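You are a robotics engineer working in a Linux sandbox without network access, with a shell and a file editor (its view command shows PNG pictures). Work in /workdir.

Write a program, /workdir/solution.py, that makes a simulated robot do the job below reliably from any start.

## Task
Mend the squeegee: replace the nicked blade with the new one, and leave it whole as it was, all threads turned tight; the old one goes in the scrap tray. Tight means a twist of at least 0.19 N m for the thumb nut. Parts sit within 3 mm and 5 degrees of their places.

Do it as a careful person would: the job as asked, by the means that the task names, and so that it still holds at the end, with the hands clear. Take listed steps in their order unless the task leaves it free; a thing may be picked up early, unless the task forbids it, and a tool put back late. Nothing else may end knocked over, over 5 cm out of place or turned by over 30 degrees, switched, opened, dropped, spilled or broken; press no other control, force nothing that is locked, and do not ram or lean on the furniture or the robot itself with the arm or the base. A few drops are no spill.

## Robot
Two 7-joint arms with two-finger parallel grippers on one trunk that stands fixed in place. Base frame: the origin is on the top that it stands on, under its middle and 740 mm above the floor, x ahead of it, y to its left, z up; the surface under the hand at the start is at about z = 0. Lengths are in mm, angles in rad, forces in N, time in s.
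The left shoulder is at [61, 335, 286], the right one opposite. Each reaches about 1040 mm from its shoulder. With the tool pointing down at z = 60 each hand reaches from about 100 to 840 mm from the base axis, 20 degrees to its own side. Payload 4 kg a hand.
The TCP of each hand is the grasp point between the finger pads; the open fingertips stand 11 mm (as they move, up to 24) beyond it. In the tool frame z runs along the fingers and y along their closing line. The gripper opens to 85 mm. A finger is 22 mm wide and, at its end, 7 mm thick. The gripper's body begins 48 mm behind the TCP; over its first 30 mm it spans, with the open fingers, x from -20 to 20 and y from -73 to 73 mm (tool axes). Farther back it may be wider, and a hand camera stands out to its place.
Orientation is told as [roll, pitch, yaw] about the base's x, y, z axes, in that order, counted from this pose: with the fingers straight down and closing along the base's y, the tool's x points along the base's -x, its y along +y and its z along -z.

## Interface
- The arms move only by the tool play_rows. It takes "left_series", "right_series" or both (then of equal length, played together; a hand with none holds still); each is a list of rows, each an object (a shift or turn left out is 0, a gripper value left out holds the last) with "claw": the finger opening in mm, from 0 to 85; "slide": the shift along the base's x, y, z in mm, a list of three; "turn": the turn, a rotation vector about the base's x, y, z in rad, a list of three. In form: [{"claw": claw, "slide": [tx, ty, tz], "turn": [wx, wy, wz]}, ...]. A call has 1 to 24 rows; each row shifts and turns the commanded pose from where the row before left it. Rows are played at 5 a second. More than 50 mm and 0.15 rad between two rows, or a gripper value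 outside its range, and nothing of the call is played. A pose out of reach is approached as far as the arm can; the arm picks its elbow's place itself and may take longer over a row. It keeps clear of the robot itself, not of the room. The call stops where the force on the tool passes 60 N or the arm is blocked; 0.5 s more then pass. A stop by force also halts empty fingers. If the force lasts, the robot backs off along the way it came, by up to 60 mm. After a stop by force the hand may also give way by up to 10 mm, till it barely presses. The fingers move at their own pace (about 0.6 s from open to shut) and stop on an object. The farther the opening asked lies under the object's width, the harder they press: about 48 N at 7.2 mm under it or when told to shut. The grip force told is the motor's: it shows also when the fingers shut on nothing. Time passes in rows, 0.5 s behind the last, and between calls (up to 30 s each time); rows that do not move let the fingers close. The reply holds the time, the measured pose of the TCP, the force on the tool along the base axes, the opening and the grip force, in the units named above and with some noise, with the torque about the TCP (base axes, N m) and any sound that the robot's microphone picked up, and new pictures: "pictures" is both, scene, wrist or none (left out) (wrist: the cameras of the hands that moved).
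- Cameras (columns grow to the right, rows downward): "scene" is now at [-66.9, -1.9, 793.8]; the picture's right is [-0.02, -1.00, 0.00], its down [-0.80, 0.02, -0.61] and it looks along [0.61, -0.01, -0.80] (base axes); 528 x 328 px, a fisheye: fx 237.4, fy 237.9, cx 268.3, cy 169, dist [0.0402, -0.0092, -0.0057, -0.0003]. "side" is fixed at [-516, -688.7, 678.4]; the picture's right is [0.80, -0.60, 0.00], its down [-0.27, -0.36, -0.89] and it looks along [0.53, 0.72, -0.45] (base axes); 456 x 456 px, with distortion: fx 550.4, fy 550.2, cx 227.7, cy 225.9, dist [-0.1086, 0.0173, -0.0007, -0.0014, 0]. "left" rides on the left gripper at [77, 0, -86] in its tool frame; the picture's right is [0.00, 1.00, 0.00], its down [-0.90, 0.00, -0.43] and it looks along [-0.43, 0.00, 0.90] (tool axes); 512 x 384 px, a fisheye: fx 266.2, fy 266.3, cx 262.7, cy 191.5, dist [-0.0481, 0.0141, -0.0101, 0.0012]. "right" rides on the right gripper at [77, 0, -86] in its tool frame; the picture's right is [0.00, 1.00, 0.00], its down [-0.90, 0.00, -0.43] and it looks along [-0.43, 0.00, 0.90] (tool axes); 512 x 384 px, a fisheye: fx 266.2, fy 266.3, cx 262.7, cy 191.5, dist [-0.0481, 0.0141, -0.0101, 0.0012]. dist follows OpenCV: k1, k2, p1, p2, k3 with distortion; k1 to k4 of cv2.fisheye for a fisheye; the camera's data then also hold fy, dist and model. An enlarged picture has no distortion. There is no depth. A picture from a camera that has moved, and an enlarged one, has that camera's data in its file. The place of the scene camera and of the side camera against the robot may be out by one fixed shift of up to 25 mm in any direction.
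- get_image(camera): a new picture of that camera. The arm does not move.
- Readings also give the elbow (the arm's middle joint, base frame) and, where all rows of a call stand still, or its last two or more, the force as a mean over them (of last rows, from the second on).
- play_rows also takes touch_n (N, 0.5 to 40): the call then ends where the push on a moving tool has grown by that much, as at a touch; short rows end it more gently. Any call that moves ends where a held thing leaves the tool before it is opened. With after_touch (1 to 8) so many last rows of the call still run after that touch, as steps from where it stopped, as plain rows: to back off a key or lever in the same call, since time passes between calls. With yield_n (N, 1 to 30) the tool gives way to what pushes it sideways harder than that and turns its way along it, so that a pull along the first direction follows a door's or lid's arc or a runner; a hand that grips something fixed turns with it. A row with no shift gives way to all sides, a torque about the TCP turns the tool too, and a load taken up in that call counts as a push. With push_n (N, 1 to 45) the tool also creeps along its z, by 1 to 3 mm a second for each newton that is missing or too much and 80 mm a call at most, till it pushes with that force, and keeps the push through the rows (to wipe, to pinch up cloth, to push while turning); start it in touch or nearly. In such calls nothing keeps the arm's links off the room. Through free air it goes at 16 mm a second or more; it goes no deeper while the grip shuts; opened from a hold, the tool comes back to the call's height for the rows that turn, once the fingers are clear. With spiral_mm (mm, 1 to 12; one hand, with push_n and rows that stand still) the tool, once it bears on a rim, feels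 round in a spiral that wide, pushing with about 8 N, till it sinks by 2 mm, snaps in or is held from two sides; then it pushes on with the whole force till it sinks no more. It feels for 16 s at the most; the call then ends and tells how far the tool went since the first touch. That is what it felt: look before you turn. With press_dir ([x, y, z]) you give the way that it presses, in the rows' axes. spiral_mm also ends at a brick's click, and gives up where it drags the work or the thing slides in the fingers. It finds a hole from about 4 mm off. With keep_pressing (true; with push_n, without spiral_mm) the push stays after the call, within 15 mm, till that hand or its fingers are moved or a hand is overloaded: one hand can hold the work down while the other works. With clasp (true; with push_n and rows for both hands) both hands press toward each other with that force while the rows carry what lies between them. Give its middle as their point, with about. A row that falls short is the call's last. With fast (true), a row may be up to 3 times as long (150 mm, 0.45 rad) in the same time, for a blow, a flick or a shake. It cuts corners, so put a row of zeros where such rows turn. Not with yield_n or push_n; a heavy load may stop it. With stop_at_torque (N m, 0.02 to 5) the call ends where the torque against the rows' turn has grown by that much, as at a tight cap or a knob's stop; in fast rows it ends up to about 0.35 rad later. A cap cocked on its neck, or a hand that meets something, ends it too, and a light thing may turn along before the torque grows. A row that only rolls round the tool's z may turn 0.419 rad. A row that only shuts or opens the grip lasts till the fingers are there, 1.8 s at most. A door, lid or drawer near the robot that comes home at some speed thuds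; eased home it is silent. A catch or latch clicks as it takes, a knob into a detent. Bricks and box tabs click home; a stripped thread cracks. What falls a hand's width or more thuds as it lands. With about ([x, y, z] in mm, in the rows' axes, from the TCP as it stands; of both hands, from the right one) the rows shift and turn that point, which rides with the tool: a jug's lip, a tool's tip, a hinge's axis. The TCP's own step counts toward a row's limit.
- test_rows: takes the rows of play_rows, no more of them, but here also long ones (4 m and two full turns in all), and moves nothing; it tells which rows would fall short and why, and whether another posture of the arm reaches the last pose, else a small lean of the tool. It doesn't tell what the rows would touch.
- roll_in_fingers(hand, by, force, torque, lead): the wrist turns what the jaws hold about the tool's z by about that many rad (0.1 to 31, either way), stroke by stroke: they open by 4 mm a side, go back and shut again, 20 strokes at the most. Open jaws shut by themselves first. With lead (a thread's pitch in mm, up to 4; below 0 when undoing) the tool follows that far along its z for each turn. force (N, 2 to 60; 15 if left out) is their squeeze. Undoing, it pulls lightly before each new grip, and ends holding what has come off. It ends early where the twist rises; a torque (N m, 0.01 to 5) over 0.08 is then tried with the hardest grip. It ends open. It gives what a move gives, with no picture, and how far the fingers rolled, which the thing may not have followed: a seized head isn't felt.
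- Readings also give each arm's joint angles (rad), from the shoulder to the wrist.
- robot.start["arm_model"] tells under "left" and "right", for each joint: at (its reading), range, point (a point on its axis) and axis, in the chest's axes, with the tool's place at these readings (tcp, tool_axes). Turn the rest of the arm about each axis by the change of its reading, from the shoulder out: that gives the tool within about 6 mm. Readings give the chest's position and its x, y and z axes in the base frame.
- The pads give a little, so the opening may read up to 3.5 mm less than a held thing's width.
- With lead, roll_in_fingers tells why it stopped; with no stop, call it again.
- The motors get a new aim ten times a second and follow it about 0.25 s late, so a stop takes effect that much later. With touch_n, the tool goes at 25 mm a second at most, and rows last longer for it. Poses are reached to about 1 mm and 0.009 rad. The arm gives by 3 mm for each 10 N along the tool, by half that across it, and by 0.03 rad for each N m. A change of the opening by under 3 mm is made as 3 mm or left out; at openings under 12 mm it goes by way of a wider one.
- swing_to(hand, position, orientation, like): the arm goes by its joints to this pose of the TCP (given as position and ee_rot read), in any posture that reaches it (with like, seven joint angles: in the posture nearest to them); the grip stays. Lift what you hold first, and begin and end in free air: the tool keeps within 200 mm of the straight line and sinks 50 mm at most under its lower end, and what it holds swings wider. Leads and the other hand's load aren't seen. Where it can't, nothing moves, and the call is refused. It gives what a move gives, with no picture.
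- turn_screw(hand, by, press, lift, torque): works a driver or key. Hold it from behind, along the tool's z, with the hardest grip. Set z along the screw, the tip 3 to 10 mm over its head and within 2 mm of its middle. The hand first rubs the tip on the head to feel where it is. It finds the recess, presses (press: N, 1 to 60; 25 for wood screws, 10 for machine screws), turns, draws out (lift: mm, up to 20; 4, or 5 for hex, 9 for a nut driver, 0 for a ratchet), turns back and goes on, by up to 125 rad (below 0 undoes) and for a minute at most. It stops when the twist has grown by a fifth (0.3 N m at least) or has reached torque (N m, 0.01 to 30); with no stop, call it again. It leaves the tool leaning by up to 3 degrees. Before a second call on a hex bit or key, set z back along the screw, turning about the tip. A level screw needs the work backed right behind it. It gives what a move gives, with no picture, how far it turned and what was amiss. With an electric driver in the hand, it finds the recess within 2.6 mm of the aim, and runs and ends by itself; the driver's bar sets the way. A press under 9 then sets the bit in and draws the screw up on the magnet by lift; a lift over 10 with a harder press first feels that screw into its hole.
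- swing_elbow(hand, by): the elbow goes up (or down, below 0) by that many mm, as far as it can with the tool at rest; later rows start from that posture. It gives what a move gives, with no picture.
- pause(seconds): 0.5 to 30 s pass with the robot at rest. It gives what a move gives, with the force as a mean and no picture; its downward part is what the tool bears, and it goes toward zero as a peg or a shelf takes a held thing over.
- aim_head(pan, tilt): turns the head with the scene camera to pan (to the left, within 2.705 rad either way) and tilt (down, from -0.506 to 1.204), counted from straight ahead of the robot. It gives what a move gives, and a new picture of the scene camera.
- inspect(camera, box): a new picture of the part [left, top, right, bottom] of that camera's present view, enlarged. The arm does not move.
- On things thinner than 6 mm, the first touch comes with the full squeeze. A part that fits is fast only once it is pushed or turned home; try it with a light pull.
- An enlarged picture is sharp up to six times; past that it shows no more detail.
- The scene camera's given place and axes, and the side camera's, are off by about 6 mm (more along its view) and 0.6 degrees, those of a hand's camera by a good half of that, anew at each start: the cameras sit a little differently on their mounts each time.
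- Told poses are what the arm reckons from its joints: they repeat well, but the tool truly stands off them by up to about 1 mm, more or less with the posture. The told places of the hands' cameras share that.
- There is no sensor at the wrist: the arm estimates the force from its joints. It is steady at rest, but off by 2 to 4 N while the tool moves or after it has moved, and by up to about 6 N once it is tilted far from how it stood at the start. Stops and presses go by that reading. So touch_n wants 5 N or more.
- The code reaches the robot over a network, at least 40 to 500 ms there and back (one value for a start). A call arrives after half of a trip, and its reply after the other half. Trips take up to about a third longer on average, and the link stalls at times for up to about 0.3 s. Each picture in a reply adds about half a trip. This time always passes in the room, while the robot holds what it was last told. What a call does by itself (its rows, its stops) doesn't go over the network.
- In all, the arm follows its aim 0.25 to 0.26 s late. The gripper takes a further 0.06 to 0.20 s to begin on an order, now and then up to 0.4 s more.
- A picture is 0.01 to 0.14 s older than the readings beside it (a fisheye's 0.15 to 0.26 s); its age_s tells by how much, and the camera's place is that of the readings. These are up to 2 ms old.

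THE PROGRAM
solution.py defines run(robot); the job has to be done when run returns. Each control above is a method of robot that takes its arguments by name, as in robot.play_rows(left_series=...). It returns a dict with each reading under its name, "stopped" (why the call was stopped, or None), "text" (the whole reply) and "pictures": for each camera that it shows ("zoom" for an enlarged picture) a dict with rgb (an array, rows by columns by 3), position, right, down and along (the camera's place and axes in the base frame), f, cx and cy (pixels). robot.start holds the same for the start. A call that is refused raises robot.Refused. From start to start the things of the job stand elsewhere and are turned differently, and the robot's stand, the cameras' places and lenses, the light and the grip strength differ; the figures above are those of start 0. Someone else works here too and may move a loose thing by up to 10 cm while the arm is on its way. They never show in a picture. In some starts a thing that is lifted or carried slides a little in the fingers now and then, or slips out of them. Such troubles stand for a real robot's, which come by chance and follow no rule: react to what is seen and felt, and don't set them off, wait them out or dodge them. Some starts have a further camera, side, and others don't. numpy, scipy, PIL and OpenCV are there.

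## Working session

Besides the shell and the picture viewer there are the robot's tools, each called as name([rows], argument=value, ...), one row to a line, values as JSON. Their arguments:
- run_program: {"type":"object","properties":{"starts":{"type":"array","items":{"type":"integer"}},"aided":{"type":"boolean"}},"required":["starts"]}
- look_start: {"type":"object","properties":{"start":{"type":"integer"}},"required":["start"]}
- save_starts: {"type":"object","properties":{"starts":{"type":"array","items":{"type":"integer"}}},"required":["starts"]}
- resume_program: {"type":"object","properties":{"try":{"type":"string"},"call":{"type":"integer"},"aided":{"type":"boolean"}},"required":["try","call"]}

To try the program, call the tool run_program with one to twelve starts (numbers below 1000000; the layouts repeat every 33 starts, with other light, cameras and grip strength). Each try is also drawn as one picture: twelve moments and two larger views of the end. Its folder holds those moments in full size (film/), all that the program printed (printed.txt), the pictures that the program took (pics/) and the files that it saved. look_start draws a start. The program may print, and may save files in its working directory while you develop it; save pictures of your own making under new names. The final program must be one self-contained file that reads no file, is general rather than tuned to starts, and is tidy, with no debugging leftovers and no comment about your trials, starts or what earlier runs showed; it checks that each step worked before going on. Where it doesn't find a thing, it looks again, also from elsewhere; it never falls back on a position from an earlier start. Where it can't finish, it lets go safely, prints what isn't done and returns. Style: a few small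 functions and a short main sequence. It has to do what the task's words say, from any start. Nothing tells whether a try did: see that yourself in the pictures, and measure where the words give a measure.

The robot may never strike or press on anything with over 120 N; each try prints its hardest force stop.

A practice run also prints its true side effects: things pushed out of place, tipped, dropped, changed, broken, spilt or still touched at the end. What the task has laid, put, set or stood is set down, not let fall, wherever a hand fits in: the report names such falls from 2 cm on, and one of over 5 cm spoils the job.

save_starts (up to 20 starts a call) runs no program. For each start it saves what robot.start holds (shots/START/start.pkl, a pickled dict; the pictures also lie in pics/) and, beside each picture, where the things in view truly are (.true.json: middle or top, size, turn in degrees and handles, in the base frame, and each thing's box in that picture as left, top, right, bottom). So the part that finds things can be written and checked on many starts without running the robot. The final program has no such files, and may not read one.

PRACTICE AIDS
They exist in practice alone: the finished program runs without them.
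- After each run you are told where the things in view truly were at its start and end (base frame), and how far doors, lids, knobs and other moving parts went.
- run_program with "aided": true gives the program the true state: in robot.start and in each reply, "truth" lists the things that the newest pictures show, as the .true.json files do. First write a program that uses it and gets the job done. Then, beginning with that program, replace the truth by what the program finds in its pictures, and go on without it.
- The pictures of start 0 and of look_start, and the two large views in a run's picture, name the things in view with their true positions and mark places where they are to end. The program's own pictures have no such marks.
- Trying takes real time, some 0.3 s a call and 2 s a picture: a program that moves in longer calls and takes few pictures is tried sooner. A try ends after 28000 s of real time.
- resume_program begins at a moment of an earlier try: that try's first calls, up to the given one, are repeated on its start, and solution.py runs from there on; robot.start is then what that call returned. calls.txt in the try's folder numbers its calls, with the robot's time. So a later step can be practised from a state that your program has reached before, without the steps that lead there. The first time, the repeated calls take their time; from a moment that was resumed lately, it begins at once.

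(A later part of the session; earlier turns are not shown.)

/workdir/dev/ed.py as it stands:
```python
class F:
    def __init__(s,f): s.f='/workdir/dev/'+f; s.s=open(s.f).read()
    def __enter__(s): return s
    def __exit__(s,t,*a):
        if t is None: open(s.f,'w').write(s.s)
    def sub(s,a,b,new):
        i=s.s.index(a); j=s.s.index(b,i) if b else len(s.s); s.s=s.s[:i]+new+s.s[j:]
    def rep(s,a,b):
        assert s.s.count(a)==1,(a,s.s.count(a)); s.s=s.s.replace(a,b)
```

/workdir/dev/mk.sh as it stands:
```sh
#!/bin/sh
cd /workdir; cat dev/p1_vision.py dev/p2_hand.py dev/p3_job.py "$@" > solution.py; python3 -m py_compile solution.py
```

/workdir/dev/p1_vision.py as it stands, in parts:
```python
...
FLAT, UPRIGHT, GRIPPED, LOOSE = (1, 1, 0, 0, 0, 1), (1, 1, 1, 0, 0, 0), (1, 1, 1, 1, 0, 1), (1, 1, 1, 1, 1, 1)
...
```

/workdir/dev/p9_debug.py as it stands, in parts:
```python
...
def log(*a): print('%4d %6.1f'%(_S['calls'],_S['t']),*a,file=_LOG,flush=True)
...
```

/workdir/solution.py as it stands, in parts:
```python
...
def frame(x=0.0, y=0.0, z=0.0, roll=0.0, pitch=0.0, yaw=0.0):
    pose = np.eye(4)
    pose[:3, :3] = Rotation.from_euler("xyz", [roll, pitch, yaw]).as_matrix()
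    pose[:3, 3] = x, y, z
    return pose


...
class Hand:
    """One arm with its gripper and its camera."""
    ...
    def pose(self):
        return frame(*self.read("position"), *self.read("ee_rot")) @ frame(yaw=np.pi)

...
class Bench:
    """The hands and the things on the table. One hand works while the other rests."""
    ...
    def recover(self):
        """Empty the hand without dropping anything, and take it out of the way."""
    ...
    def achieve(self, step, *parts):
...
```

run_program(starts=[110,113,96,108,140,141,142,143], aided=true)

```text
start 110: the program ran to its end; ended at 1176 s after 559 calls; force stops 0; side effects: none; picture: runs/029_start110/film.png
truly, at the start (base frame, mm): squeegee handle middle [276.0, -13.0, 18.0], turned -91.0 degrees; new blade middle [252.0, 322.0, 17.0], turned -87.0 degrees; clamp bar middle [243.0, -13.0, 25.0], turned -91.0 degrees; thumb nut middle [244.0, 49.0, 36.0], turned -91.0 degrees; thumb nut middle [243.0, -75.0, 36.0], turned -91.0 degrees; nicked blade middle [230.0, -13.0, 16.0], turned -91.0 degrees; scrap top [362.0, -338.0, 4.0], turned -116.0 degrees; leaflet middle [493.0, 63.0, 133.0], turned -96.0 degrees; scrap tray middle [362.0, -338.0, 15.0], turned -116.0 degrees; screen ink pot middle [620.0, -488.0, 65.0], turned -102.0 degrees; blade rest middle [252.0, 322.0, 6.0], turned -87.0 degrees
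truly, at the end (base frame, mm): squeegee handle middle [279.0, -11.0, 18.0], turned -90.0 degrees; new blade middle [252.0, 322.0, 17.0], turned -87.0 degrees; clamp bar middle [246.0, -11.0, 25.0], turned -90.0 degrees; thumb nut middle [246.0, 51.0, 36.0], turned -90.0 degrees; thumb nut middle [246.0, -72.0, 42.0], turned -104.0 degrees; nicked blade middle [233.0, -11.0, 16.0], turned -90.0 degrees; scrap top [362.0, -338.0, 4.0], turned -116.0 degrees; cloud piece middle [344.0, -883.0, 12.0], turned -78.0 degrees; headland piece middle [232.0, -875.0, 12.0], turned -73.0 degrees; relief ink tin middle [620.0, -712.0, 35.0], turned -84.0 degrees; sky piece middle [330.0, -1004.0, 12.0], turned -99.0 degrees; relief ink tin middle [640.0, -832.0, 28.0], turned -67.0 degrees; hull piece middle [220.0, -1012.0, 12.0], turned -104.0 degrees
Setback: the first nut is not in the fingers.
Setback: the first nut is not in the fingers.
Setback: the first nut is not in the fingers.
Setback: the first nut is not in the fingers.
Setback: the first nut is not in the fingers.
Setback: the first nut is not in the fingers.
Setback: the first nut is not in the fingers.
Setback: the first nut is not in the fingers.
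Setback: the first nut is not in the fingers.
Setback: the first nut is not in the fingers.
Not done: take off first nut
Not done: take off second nut
Not done: take off clamp bar
Not done: scrap nicked blade
Not done: mount new blade
Not done: mount clamp bar
Not done: tighten first nut
Not done: tighten second nut

start 113: the program ran to its end; ended at 1200 s after 567 calls; force stops 0; side effects: none; picture: runs/029_start113/film.png
truly, at the start (base frame, mm): squeegee handle middle [239.0, 215.0, 18.0], turned -99.0 degrees; new blade middle [198.0, 501.0, 17.0], turned -117.0 degrees; clamp bar middle [206.0, 220.0, 25.0], turned -99.0 degrees; thumb nut middle [216.0, 281.0, 36.0], turned -99.0 degrees; thumb nut middle [197.0, 158.0, 36.0], turned -99.0 degrees; nicked blade middle [194.0, 222.0, 16.0], turned -99.0 degrees; scrap top [185.0, -90.0, 4.0], turned -81.0 degrees; leaflet middle [477.0, 146.0, 133.0], turned -76.0 degrees; blade rest middle [198.0, 501.0, 6.0], turned -117.0 degrees; scrap tray middle [185.0, -90.0, 15.0], turned -81.0 degrees
truly, at the end (base frame, mm): squeegee handle middle [240.0, 217.0, 18.0], turned -99.0 degrees; new blade middle [198.0, 501.0, 17.0], turned -117.0 degrees; clamp bar middle [207.0, 222.0, 25.0], turned -99.0 degrees; thumb nut middle [217.0, 283.0, 36.0], turned -99.0 degrees; thumb nut middle [198.0, 161.0, 42.0], turned -111.0 degrees; nicked blade middle [194.0, 224.0, 16.0], turned -99.0 degrees; scrap top [185.0, -90.0, 4.0], turned -81.0 degrees; sky piece middle [329.0, -804.0, 12.0], turned -99.0 degrees; cloud piece middle [344.0, -683.0, 12.0], turned -78.0 degrees; headland piece middle [232.0, -675.0, 12.0], turned -73.0 degrees; hull piece middle [219.0, -812.0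, 12.0], turned -104.0 degrees; blade rest middle [198.0, 501.0, 6.0], turned -117.0 degrees; relief ink tin middle [640.0, -632.0, 28.0], turned -67.0 degrees
Setback: the first nut is not in the fingers.
Setback: the first nut is not in the fingers.
Setback: the first nut is not in the fingers.
Setback: the first nut is not in the fingers.
Setback: the first nut is not in the fingers.
Setback: the first nut is not in the fingers.
Setback: the first nut is not in the fingers.
Setback: the first nut is not in the fingers.
Setback: the first nut is not in the fingers.
Setback: the first nut is not in the fingers.
Not done: take off first nut
Not done: take off second nut
Not done: take off clamp bar
Not done: scrap nicked blade
Not done: mount new blade
Not done: mount clamp bar
Not done: tighten first nut
Not done: tighten second nut

start 96: the program ran to its end; ended at 1249 s after 543 calls; force stops 0; side effects: none; picture: runs/029_start96/film.png
truly, at the start (base frame, mm): squeegee handle middle [323.0, 52.0, 18.0], turned -147.0 degrees; new blade middle [164.0, 321.0, 17.0], turned -92.0 degrees; clamp bar middle [305.0, 80.0, 25.0], turned -147.0 degrees; thumb nut middle [357.0, 114.0, 36.0], turned -147.0 degrees; thumb nut middle [253.0, 46.0, 36.0], turned -147.0 degrees; nicked blade middle [298.0, 91.0, 16.0], turned -147.0 degrees; scrap top [345.0, -233.0, 4.0], turned -114.0 degrees; leaflet middle [593.0, 76.0, 133.0], turned -92.0 degrees; scrap tray middle [345.0, -233.0, 15.0], turned -114.0 degrees; blade rest middle [164.0, 321.0, 6.0], turned -92.0 degrees
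truly, at the end (base frame, mm): squeegee handle middle [326.0, 56.0, 18.0], turned -148.0 degrees; new blade middle [164.0, 321.0, 17.0], turned -92.0 degrees; clamp bar middle [308.0, 84.0, 25.0], turned -148.0 degrees; thumb nut middle [361.0, 117.0, 36.0], turned -148.0 degrees; thumb nut middle [256.0, 51.0, 42.0], turned -162.0 degrees; nicked blade middle [301.0, 95.0, 16.0], turned -148.0 degrees; scrap top [345.0, -233.0, 4.0], turned -114.0 degrees; cloud piece middle [344.0, -783.0, 12.0], turned -78.0 degrees; headland piece middle [232.0, -775.0, 12.0], turned -73.0 degrees; sky piece middle [330.0, -904.0, 12.0], turned -99.0 degrees; hull piece middle [220.0, -912.0, 12.0], turned -104.0 degrees; relief ink tin middle [640.0, -732.0, 28.0], turned -67.0 degrees; relief ink tin middle [620.0, -612.0, 35.0], turned -84.0 degrees
Setback: the first nut is not in the fingers.
Setback: the first nut is not in the fingers.
Setback: the first nut is not in the fingers.
Setback: the first nut is not in the fingers.
Setback: the first nut is not in the fingers.
Setback: the first nut is not in the fingers.
Setback: the first nut is not in the fingers.
Setback: the first nut is not in the fingers.
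Setback: the first nut is not in the fingers.
Setback: the first nut is not in the fingers.
Not done: take off first nut
Not done: take off second nut
Not done: take off clamp bar
Not done: scrap nicked blade
Not done: mount new blade
Not done: mount clamp bar
Not done: tighten first nut
Not done: tighten second nut

start 108: the program ran to its end; ended at 1061 s after 541 calls; force stops 0; side effects: none; picture: runs/029_start108/film.png
truly, at the start (base frame, mm): squeegee handle middle [412.0, 136.0, 18.0], turned -97.0 degrees; new blade middle [180.0, 216.0, 17.0], turned -79.0 degrees; clamp bar middle [379.0, 140.0, 25.0], turned -97.0 degrees; thumb nut middle [387.0, 202.0, 36.0], turned -97.0 degrees; thumb nut middle [372.0, 78.0, 36.0], turned -97.0 degrees; nicked blade middle [366.0, 142.0, 16.0], turned -97.0 degrees; scrap top [201.0, -132.0, 4.0], turned 156.0 degrees; leaflet middle [605.0, 43.0, 133.0], turned -89.0 degrees; scrap tray middle [201.0, -132.0, 15.0], turned 156.0 degrees; blade rest middle [180.0, 216.0, 6.0], turned -79.0 degrees
truly, at the end (base frame, mm): squeegee handle middle [411.0, 136.0, 18.0], turned -98.0 degrees; new blade middle [180.0, 216.0, 17.0], turned -79.0 degrees; clamp bar middle [378.0, 140.0, 25.0], turned -98.0 degrees; thumb nut middle [387.0, 202.0, 36.0], turned -98.0 degrees; thumb nut middle [370.0, 79.0, 42.0], turned -112.0 degrees; nicked blade middle [365.0, 142.0, 16.0], turned -98.0 degrees; scrap top [201.0, -132.0, 4.0], turned 156.0 degrees; cloud piece middle [344.0, -883.0, 12.0], turned -78.0 degrees; headland piece middle [232.0, -875.0, 12.0], turned -73.0 degrees; relief ink tin middle [620.0, -712.0, 35.0], turned -84.0 degrees; sky piece middle [329.0, -1004.0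, 12.0], turned -99.0 degrees; relief ink tin middle [640.0, -832.0, 28.0], turned -67.0 degrees; hull piece middle [219.0, -1012.0, 12.0], turned -104.0 degrees
Setback: the first nut is not in the fingers.
Setback: the first nut is not in the fingers.
Setback: the first nut is not in the fingers.
Setback: the first nut is not in the fingers.
Setback: the first nut is not in the fingers.
Setback: the first nut is not in the fingers.
Setback: the first nut is not in the fingers.
Setback: the first nut is not in the fingers.
Setback: the first nut is not in the fingers.
Setback: the first nut is not in the fingers.
Not done: take off first nut
Not done: take off second nut
Not done: take off clamp bar
Not done: scrap nicked blade
Not done: mount new blade
Not done: mount clamp bar
Not done: tighten first nut
Not done: tighten second nut

start 140: the program ran to its end; ended at 1118 s after 511 calls; force stops 0; side effects: none; picture: runs/029_start140/film.png
truly, at the start (base frame, mm): squeegee handle middle [175.0, -4.0, 18.0], turned -100.0 degrees; new blade middle [288.0, 256.0, 17.0], turned -52.0 degrees; clamp bar middle [142.0, 2.0, 25.0], turned -100.0 degrees; thumb nut middle [153.0, 63.0, 36.0], turned -100.0 degrees; thumb nut middle [132.0, -59.0, 36.0], turned -100.0 degrees; nicked blade middle [130.0, 4.0, 16.0], turned -100.0 degrees; scrap top [298.0, -328.0, 4.0], turned -72.0 degrees; leaflet middle [533.0, -72.0, 133.0], turned -91.0 degrees; blade rest middle [288.0, 256.0, 6.0], turned -52.0 degrees; scrap tray middle [298.0, -328.0, 15.0], turned -72.0 degrees
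truly, at the end (base frame, mm): squeegee handle middle [178.0, -1.0, 18.0], turned -99.0 degrees; new blade middle [288.0, 256.0, 17.0], turned -52.0 degrees; clamp bar middle [145.0, 4.0, 25.0], turned -99.0 degrees; thumb nut middle [155.0, 66.0, 36.0], turned -99.0 degrees; thumb nut middle [136.0, -56.0, 42.0], turned -108.0 degrees; nicked blade middle [132.0, 7.0, 16.0], turned -99.0 degrees; scrap top [298.0, -328.0, 4.0], turned -72.0 degrees; cloud piece middle [344.0, -883.0, 12.0], turned -78.0 degrees; headland piece middle [232.0, -875.0, 12.0], turned -73.0 degrees; relief ink tin middle [620.0, -712.0, 35.0], turned -84.0 degrees; sky piece middle [330.0, -1004.0, 12.0], turned -99.0 degrees; hull piece middle [220.0, -1012.0, 12.0], turned -104.0 degrees; relief ink tin middle [640.0, -832.0, 28.0], turned -67.0 degrees
Setback: the first nut is not in the fingers.
Setback: the first nut is not in the fingers.
Setback: the first nut is not in the fingers.
Setback: the first nut is not in the fingers.
Setback: the first nut is not in the fingers.
Setback: the first nut is not in the fingers.
Setback: the first nut is not in the fingers.
Setback: the first nut is not in the fingers.
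Setback: the first nut is not in the fingers.
Setback: the first nut is not in the fingers.
Not done: take off first nut
Not done: take off second nut
Not done: take off clamp bar
Not done: scrap nicked blade
Not done: mount new blade
Not done: mount clamp bar
Not done: tighten first nut
Not done: tighten second nut

start 141: the program ran to its end; ended at 1167 s after 531 calls; force stops 0; side effects: none; picture: runs/029_start141/film.png
truly, at the start (base frame, mm): squeegee handle middle [412.0, 136.0, 18.0], turned -97.0 degrees; new blade middle [180.0, 216.0, 17.0], turned -79.0 degrees; clamp bar middle [379.0, 140.0, 25.0], turned -97.0 degrees; thumb nut middle [387.0, 202.0, 36.0], turned -97.0 degrees; thumb nut middle [372.0, 78.0, 36.0], turned -97.0 degrees; nicked blade middle [366.0, 142.0, 16.0], turned -97.0 degrees; scrap top [201.0, -132.0, 4.0], turned 156.0 degrees; leaflet middle [605.0, 43.0, 133.0], turned -89.0 degrees; scrap tray middle [201.0, -132.0, 15.0], turned 156.0 degrees; blade rest middle [180.0, 216.0, 6.0], turned -79.0 degrees
truly, at the end (base frame, mm): squeegee handle middle [412.0, 138.0, 18.0], turned -98.0 degrees; new blade middle [180.0, 216.0, 17.0], turned -79.0 degrees; clamp bar middle [379.0, 142.0, 25.0], turned -98.0 degrees; thumb nut middle [388.0, 204.0, 36.0], turned -98.0 degrees; thumb nut middle [371.0, 81.0, 42.0], turned -107.0 degrees; nicked blade middle [366.0, 144.0, 16.0], turned -98.0 degrees; scrap top [201.0, -132.0, 4.0], turned 156.0 degrees; cloud piece middle [344.0, -883.0, 12.0], turned -78.0 degrees; headland piece middle [232.0, -875.0, 12.0], turned -73.0 degrees; relief ink tin middle [620.0, -712.0, 35.0], turned -84.0 degrees; sky piece middle [329.0, -1004.0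, 12.0], turned -99.0 degrees; hull piece middle [219.0, -1012.0, 12.0], turned -104.0 degrees; relief ink tin middle [640.0, -832.0, 28.0], turned -67.0 degrees
Setback: the first nut is not in the fingers.
Setback: the first nut is not in the fingers.
Setback: the first nut is not in the fingers.
Setback: the first nut is not in the fingers.
Setback: the first nut is not in the fingers.
Setback: the first nut is not in the fingers.
Setback: the first nut is not in the fingers.
Setback: the first nut is not in the fingers.
Setback: the first nut is not in the fingers.
Setback: the first nut is not in the fingers.
Not done: take off first nut
Not done: take off second nut
Not done: take off clamp bar
Not done: scrap nicked blade
Not done: mount new blade
Not done: mount clamp bar
Not done: tighten first nut
Not done: tighten second nut

start 142: the program ran to its end; ended at 1123 s after 533 calls; force stops 0; side effects: none; picture: runs/029_start142/film.png
truly, at the start (base frame, mm): squeegee handle middle [303.0, -69.0, 18.0], turned -73.0 degrees; new blade middle [318.0, 254.0, 17.0], turned -84.0 degrees; clamp bar middle [271.0, -79.0, 25.0], turned -73.0 degrees; thumb nut middle [254.0, -20.0, 36.0], turned -73.0 degrees; thumb nut middle [289.0, -138.0, 36.0], turned -73.0 degrees; nicked blade middle [259.0, -83.0, 16.0], turned -73.0 degrees; scrap top [305.0, -390.0, 4.0], turned -105.0 degrees; leaflet middle [573.0, -70.0, 133.0], turned -89.0 degrees; screen ink pot middle [620.0, -538.0, 65.0], turned -102.0 degrees; blade rest middle [318.0, 254.0, 6.0], turned -84.0 degrees; scrap tray middle [305.0, -390.0, 15.0], turned -105.0 degrees
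truly, at the end (base frame, mm): squeegee handle middle [303.0, -72.0, 18.0], turned -73.0 degrees; new blade middle [318.0, 254.0, 17.0], turned -84.0 degrees; clamp bar middle [271.0, -82.0, 25.0], turned -73.0 degrees; thumb nut middle [253.0, -23.0, 36.0], turned -73.0 degrees; thumb nut middle [290.0, -141.0, 42.0], turned -88.0 degrees; nicked blade middle [259.0, -86.0, 16.0], turned -73.0 degrees; scrap top [305.0, -390.0, 4.0], turned -105.0 degrees; cloud piece middle [344.0, -933.0, 12.0], turned -78.0 degrees; headland piece middle [233.0, -925.0, 12.0], turned -73.0 degrees; relief ink tin middle [620.0, -762.0, 35.0], turned -84.0 degrees; screen ink pot middle [620.0, -538.0, 65.0], turned -102.0 degrees
Setback: the first nut is not in the fingers.
Setback: the first nut is not in the fingers.
Setback: the first nut is not in the fingers.
Setback: the first nut is not in the fingers.
Setback: the first nut is not in the fingers.
Setback: the first nut is not in the fingers.
Setback: the first nut is not in the fingers.
Setback: the first nut is not in the fingers.
Setback: the first nut is not in the fingers.
Setback: the first nut is not in the fingers.
Not done: take off first nut
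Not done: take off second nut
Not done: take off clamp bar
Not done: scrap nicked blade
Not done: mount new blade
Not done: mount clamp bar
Not done: tighten first nut
Not done: tighten second nut

start 143: the program ran to its end; ended at 1221 s after 557 calls; force stops 0; side effects: none; picture: runs/029_start143/film.png
truly, at the start (base frame, mm): squeegee handle middle [276.0, -13.0, 18.0], turned -91.0 degrees; new blade middle [252.0, 322.0, 17.0], turned -87.0 degrees; clamp bar middle [243.0, -13.0, 25.0], turned -91.0 degrees; thumb nut middle [244.0, 49.0, 36.0], turned -91.0 degrees; thumb nut middle [243.0, -75.0, 36.0], turned -91.0 degrees; nicked blade middle [230.0, -13.0, 16.0], turned -91.0 degrees; scrap top [362.0, -338.0, 4.0], turned -116.0 degrees; leaflet middle [493.0, 63.0, 133.0], turned -96.0 degrees; scrap tray middle [362.0, -338.0, 15.0], turned -116.0 degrees; screen ink pot middle [620.0, -488.0, 65.0], turned -102.0 degrees; blade rest middle [252.0, 322.0, 6.0], turned -87.0 degrees
truly, at the end (base frame, mm): squeegee handle middle [278.0, -11.0, 18.0], turned -90.0 degrees; new blade middle [252.0, 322.0, 17.0], turned -87.0 degrees; clamp bar middle [245.0, -11.0, 25.0], turned -90.0 degrees; thumb nut middle [245.0, 51.0, 36.0], turned -90.0 degrees; thumb nut middle [246.0, -73.0, 42.0], turned -106.0 degrees; nicked blade middle [232.0, -11.0, 16.0], turned -90.0 degrees; scrap top [362.0, -338.0, 4.0], turned -116.0 degrees; cloud piece middle [344.0, -883.0, 12.0], turned -78.0 degrees; headland piece middle [232.0, -875.0, 12.0], turned -73.0 degrees; relief ink tin middle [620.0, -712.0, 35.0], turned -84.0 degrees; sky piece middle [330.0, -1004.0, 12.0], turned -99.0 degrees; hull piece middle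 [220.0, -1012.0, 12.0], turned -104.0 degrees; relief ink tin middle [640.0, -832.0, 28.0], turned -67.0 degrees
Setback: the first nut is not in the fingers.
Setback: the first nut is not in the fingers.
Setback: the first nut is not in the fingers.
Setback: the first nut is not in the fingers.
Setback: the first nut is not in the fingers.
Setback: the first nut is not in the fingers.
Setback: the first nut is not in the fingers.
Setback: the first nut is not in the fingers.
Setback: the first nut is not in the fingers.
Setback: the first nut is not in the fingers.
Not done: take off first nut
Not done: take off second nut
Not done: take off clamp bar
Not done: scrap nicked blade
Not done: mount new blade
Not done: mount clamp bar
Not done: tighten first nut
Not done: tighten second nut
```

```bash
cd /workdir/runs; n=$(grep -m1 'not in the fingers' 029_start110/log.txt | awk '{print $1}'); ../dev/lg 029_start110 $((n-8)) $((n+1)) . 190; grep -n "steep" ../solution.py
```

```text
143 . l 6 [404.6,497.4,340] [0,0.004,-2.698] F [0.3,0.2,1.5] Tz -0.08 gap 85.1 0.1 
144 . l 5 [439.4,299.7,340.5] [-0.007,0.002,3.049] F [-0.8,-0.3,1.3] Tz -0.01 gap 85.1 0.1 
145 . l 5 [369.9,114.7,340.1] [0.004,0.005,2.52] F [-0.4,0.8,1.1] Tz -0.02 gap 85.1 0 
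146 . l 7 [245,-73.7,131.1] [0.002,0,1.559] F [-1.1,0.1,0.5] Tz -0.01 gap 36.3 0.1 
148 fit v033 [244.3 -73.6 50.5 0 0 -0.7] -> ([243.8 -75.1 50.5 0 0 -0.7],1.00)
149 . l 3 [244.4,-75.7,96.4] [0.002,0,1.559] F [0.2,0.2,1] Tz 0.05 gap 36.3 0 
150 . l 10 touch [243.5,-76.1,75.9] [0.002,0,1.559] F [0,0.5,0.3] Tz -0.05 gap 36.3 0.1 
150 feel left [243.8 -75.1 75.6 0 0 -90.7] -> 0.29 
151 . l 2 [243.6,-76.1,76] [0.002,0,1.559] F [0.1,0.5,0.2] Tz -0.05 gap 10.6 0.1 
151 !!! TROUBLE grasp the first nut is not in the fingers
151 >> recover 
152 . l 3 [244.1,-75.8,80] [0.002,0,1.559] F [0.2,-0.2,0.2] Tz -0.15 gap 21.4 0 
152 >> park left
138:    def steep(self):
143:        """From its own frame to that of the upright box round it, if it leans too steeply for a hand to follow."""
144:        pitch = numbers(self.pose)[4] * self.steep
380:    if part.free == LOOSE and part.width < 40:      # a narrow plate may lean steeply on something
483:            if self.held and not -3.5 - 8 * self.held.steep < self.read("finger_gap") - self.held.width < 1.8:
808:        goal = None if part.steep else self.take(part, [host.pose @ seat for seat in seats])
```

```bash
cd /workdir/runs; ../dev/lg 029_start110 60 146 '>>|measure|spot|find|TRUE|take' 200 | tail -40; cd ../dev; diff bak/p1_vision.py p1_vision.py
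```

```text
69 spot (v014,v015) scrap tray (372.97,-356.87) 272.00 -> ((0.63,[369.4 -335.7 0 0 0 -26])) (2.0s)
75 measure scrap tray [369.4 -335.7 0 0 0 -26] -> (0.75,[368.6 -334.5 0 0 0 -25.8])
75 >> overview 
75 >> park right
81 spot (v018) scrap tray (280.00,0.00) 720 4.00 -> ((0.68,[373 -356.9 0 0 0 -26])) (1.7s)
90 spot (v019,v020) scrap tray (372.97,-356.87) 272.00 -> ((0.64,[369.4 -335.7 0 0 0 -26])) (1.8s)
96 measure scrap tray [369.4 -335.7 0 0 0 -26] -> (0.75,[368.5 -334.3 0 0 0 -25.7])
96 >> locate new blade
106 spot (v023,v024) new blade (278.25,308.13) 250.00 -> ((0.60,[263.3 320.1 13 0 0 2]),(0.59,[260.8 320 0 0 0 2]),(0.57,[262.9 319.6 28 0 0 4])) (5.1s)
112 measure new blade [263.3 320.1 13 0 0 2] -> (1.00,[264.9 322.7 33.7 0.2 -0 2.5])
112 >> take_off first nut
112 >> locate handle
118 measure handle [243.6 -11.8 21 0 0 -0.7] -> (0.97,[243.8 -12.1 21 0 0 -0.7])
118 >> locate first nut
124 measure first nut [243 -74.1 50 0 0 -0.7] -> (1.02,[243.4 -73.8 49.7 0 0 -0.7])
124 find first nut -> True 
124 >> run_nut first nut 0.70
125 >> straddle first nut [243.4 -73.8 57 0 0 -70.9]
128 TRUE handle 277,-13,18 y0 t0; clamp bar 244,-13,25 y0 t0; nut 244,49,36 y0 t0; nut 244,-75,36 y0 t0; nicked blade 231,-13,16 y0 t0
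129 TRUE nut 245,49,36 y0 t0; nut 244,-75,37 y250 t0; nicked blade 231,-12,16 y0 t0
130 >> locate first nut
136 measure first nut [243.4 -73.8 49.7 0 0 -0.7] -> (1.00,[244.3 -73.6 50.5 0 0 -0.7])
136 >> set_aside first nut
136 >> park right
142 >> grasp left first nut [0 0 25.1 0 0 -90]
9c9
< from dataclasses import dataclass, field
---
> from dataclasses import dataclass, field, replace
19c19
< STUD_TOP = 37.3
---
> HANDLE_BODY = 39.0          # where the thick part of the handle begins, behind the studs
137a138,148
>     def steep(self):
>         return abs(numbers(self.pose)[4]) > 0.45
> 
>     @property
>     def righted(self):
>         """From its own frame to that of the upright box round it, if it leans too steeply for a hand to follow."""
>         pitch = numbers(self.pose)[4] * self.steep
>         depth = self.width * abs(np.sin(pitch)) + self.height * np.cos(pitch)
>         return self.middle @ frame(z=self.height / 2, pitch=-pitch) @ frame(z=-depth / 2) @ np.linalg.inv(self.middle)
> 
>     @property
150a162,169
>     def corners(self, pose):
>         """The corners of its underside at a pose."""
>         return apply(pose, [*product((self.front, self.back), (-self.length / 2, self.length / 2), [0])])
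> 
>     def aloft(self, pose):
>         """The pose raised to the carrying height, or a little if it is there already."""
>         return raised(pose, max(CARRY - self.corners(pose)[:, 2].min(), 3))
> 
155a175,178
>     def holds(self, points):
>         """Which such points lie in it or under it."""
>         return self.covers(points, 0) & (points[..., 2] < self.height - 4)
> 
356c379,382
<     for z in (0,) if part.free == FLAT else (0, 13, 28):
---
>     lies = [(z, face) for z in ((rise,) if part.free == FLAT else (0, 13, 28))]
>     if part.free == LOOSE and part.width < 40:      # a narrow plate may lean steeply on something
>         lies.append((13, replace(part, back=part.back - part.width / 3)))
>     for z, shape in lies:
358c384
<         for (yaw, score), *others in zip(*(scores(view, face, centre, half, z + rise, cell) for view in views)):
---
>         for (yaw, score), *others in zip(*(scores(view, shape, centre, half, z, cell) for view in views)):
```

```bash
cd /workdir/dev; cat > e14.py <<'EOF'
from ed import F
with F('p1_vision.py') as f:
    f.rep("for z in ((rise,) if part.free == FLAT else (0, 13, 28))]","for z in ((0,) if part.free == FLAT else (0, 13, 28))]")
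    f.rep("scores(view, shape, centre, half, z, cell)","scores(view, shape, centre, half, z + rise, cell)")
EOF
python3 e14.py; ./mk.sh dev/p9_debug.py; cd ../runs; grep -h 'measure scrap tray' 028_*/log.txt 026_*/log.txt 029_*/log.txt | sed -E 's/.*-> \(([0-9.]+).*/\1/' | sort | uniq -c | tr '\n' ' '
```

```text
      1 0.47       1 0.51       1 0.57       1 0.62       1 0.65       1 0.66       2 0.73       3 0.74       5 0.75       4 0.76       4 0.77       4 0.79       1 0.80       2 0.81       4 0.82       3 0.83       5 0.84       2 0.85       2 0.86       2 0.88       3 0.90       2 0.91       4 0.92       3 0.93       1 0.94       2 0.95       1 0.96       2 0.97       1 0.98 
```

run_program(starts=[110,96], aided=true)

```text
start 110: the program ran to its end; ended at 1720 s after 723 calls; force stops 0; side effects: none; picture: runs/030_start110/film.png
truly, at the start (base frame, mm): squeegee handle middle [276.0, -13.0, 18.0], turned -91.0 degrees; new blade middle [252.0, 322.0, 17.0], turned -87.0 degrees; clamp bar middle [243.0, -13.0, 25.0], turned -91.0 degrees; thumb nut middle [244.0, 49.0, 36.0], turned -91.0 degrees; thumb nut middle [243.0, -75.0, 36.0], turned -91.0 degrees; nicked blade middle [230.0, -13.0, 16.0], turned -91.0 degrees; scrap top [362.0, -338.0, 4.0], turned -116.0 degrees; leaflet middle [493.0, 63.0, 133.0], turned -96.0 degrees; scrap tray middle [362.0, -338.0, 15.0], turned -116.0 degrees; screen ink pot middle [620.0, -488.0, 65.0], turned -102.0 degrees; blade rest middle [252.0, 322.0, 6.0], turned -87.0 degrees
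truly, at the end (base frame, mm): squeegee handle middle [279.0, -14.0, 18.0], turned -90.0 degrees; new blade middle [233.0, -14.0, 16.0], turned -90.0 degrees; clamp bar middle [247.0, -14.0, 25.0], turned -90.0 degrees; thumb nut middle [246.0, 48.0, 36.0], turned 102.0 degrees; thumb nut middle [246.0, -76.0, 36.0], turned 134.0 degrees; nicked blade middle [364.0, -340.0, 9.0], turned -116.0 degrees; scrap top [363.0, -339.0, 4.0], turned -116.0 degrees; cloud piece middle [344.0, -883.0, 12.0], turned -78.0 degrees; headland piece middle [232.0, -875.0, 12.0], turned -73.0 degrees; relief ink tin middle [620.0, -712.0, 35.0], turned -84.0 degrees; sky piece middle [330.0, -1004.0, 12.0], turned -99.0 degrees; relief ink tin middle [640.0, -832.0, 28.0], turned -67.0 degrees; hull piece middle [220.0, -1012.0, 12.0], turned -104.0 degrees
Setback: the nicked blade is not in the fingers.
Setback: the nicked blade is not in the fingers.
Setback: the first nut is not where it should be.
The first nut resists with 0.26 N m.
The second nut resists with 0.27 N m.

start 96: the program ran to its end; ended at 1749 s after 679 calls; force stops 0; side effects: none; picture: runs/030_start96/film.png
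truly, at the start (base frame, mm): squeegee handle middle [323.0, 52.0, 18.0], turned -147.0 degrees; new blade middle [164.0, 321.0, 17.0], turned -92.0 degrees; clamp bar middle [305.0, 80.0, 25.0], turned -147.0 degrees; thumb nut middle [357.0, 114.0, 36.0], turned -147.0 degrees; thumb nut middle [253.0, 46.0, 36.0], turned -147.0 degrees; nicked blade middle [298.0, 91.0, 16.0], turned -147.0 degrees; scrap top [345.0, -233.0, 4.0], turned -114.0 degrees; leaflet middle [593.0, 76.0, 133.0], turned -92.0 degrees; scrap tray middle [345.0, -233.0, 15.0], turned -114.0 degrees; blade rest middle [164.0, 321.0, 6.0], turned -92.0 degrees
truly, at the end (base frame, mm): squeegee handle middle [323.0, 55.0, 18.0], turned -148.0 degrees; new blade middle [299.0, 94.0, 16.0], turned -148.0 degrees; clamp bar middle [306.0, 83.0, 25.0], turned -148.0 degrees; thumb nut middle [358.0, 116.0, 36.0], turned 19.0 degrees; thumb nut middle [253.0, 50.0, 36.0], turned 67.0 degrees; nicked blade middle [344.0, -234.0, 9.0], turned -114.0 degrees; scrap top [345.0, -233.0, 4.0], turned -114.0 degrees; cloud piece middle [344.0, -783.0, 12.0], turned -78.0 degrees; headland piece middle [232.0, -775.0, 12.0], turned -73.0 degrees; sky piece middle [330.0, -904.0, 12.0], turned -99.0 degrees; hull piece middle [220.0, -912.0, 12.0], turned -104.0 degrees; relief ink tin middle [640.0, -732.0, 28.0], turned -67.0 degrees; relief ink tin middle [620.0, -612.0, 35.0], turned -84.0 degrees
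The first nut resists with 0.27 N m.
Setback: the second nut is not where it should be.
Setback: the second nut is not in the fingers.
The second nut resists with 0.43 N m.
```

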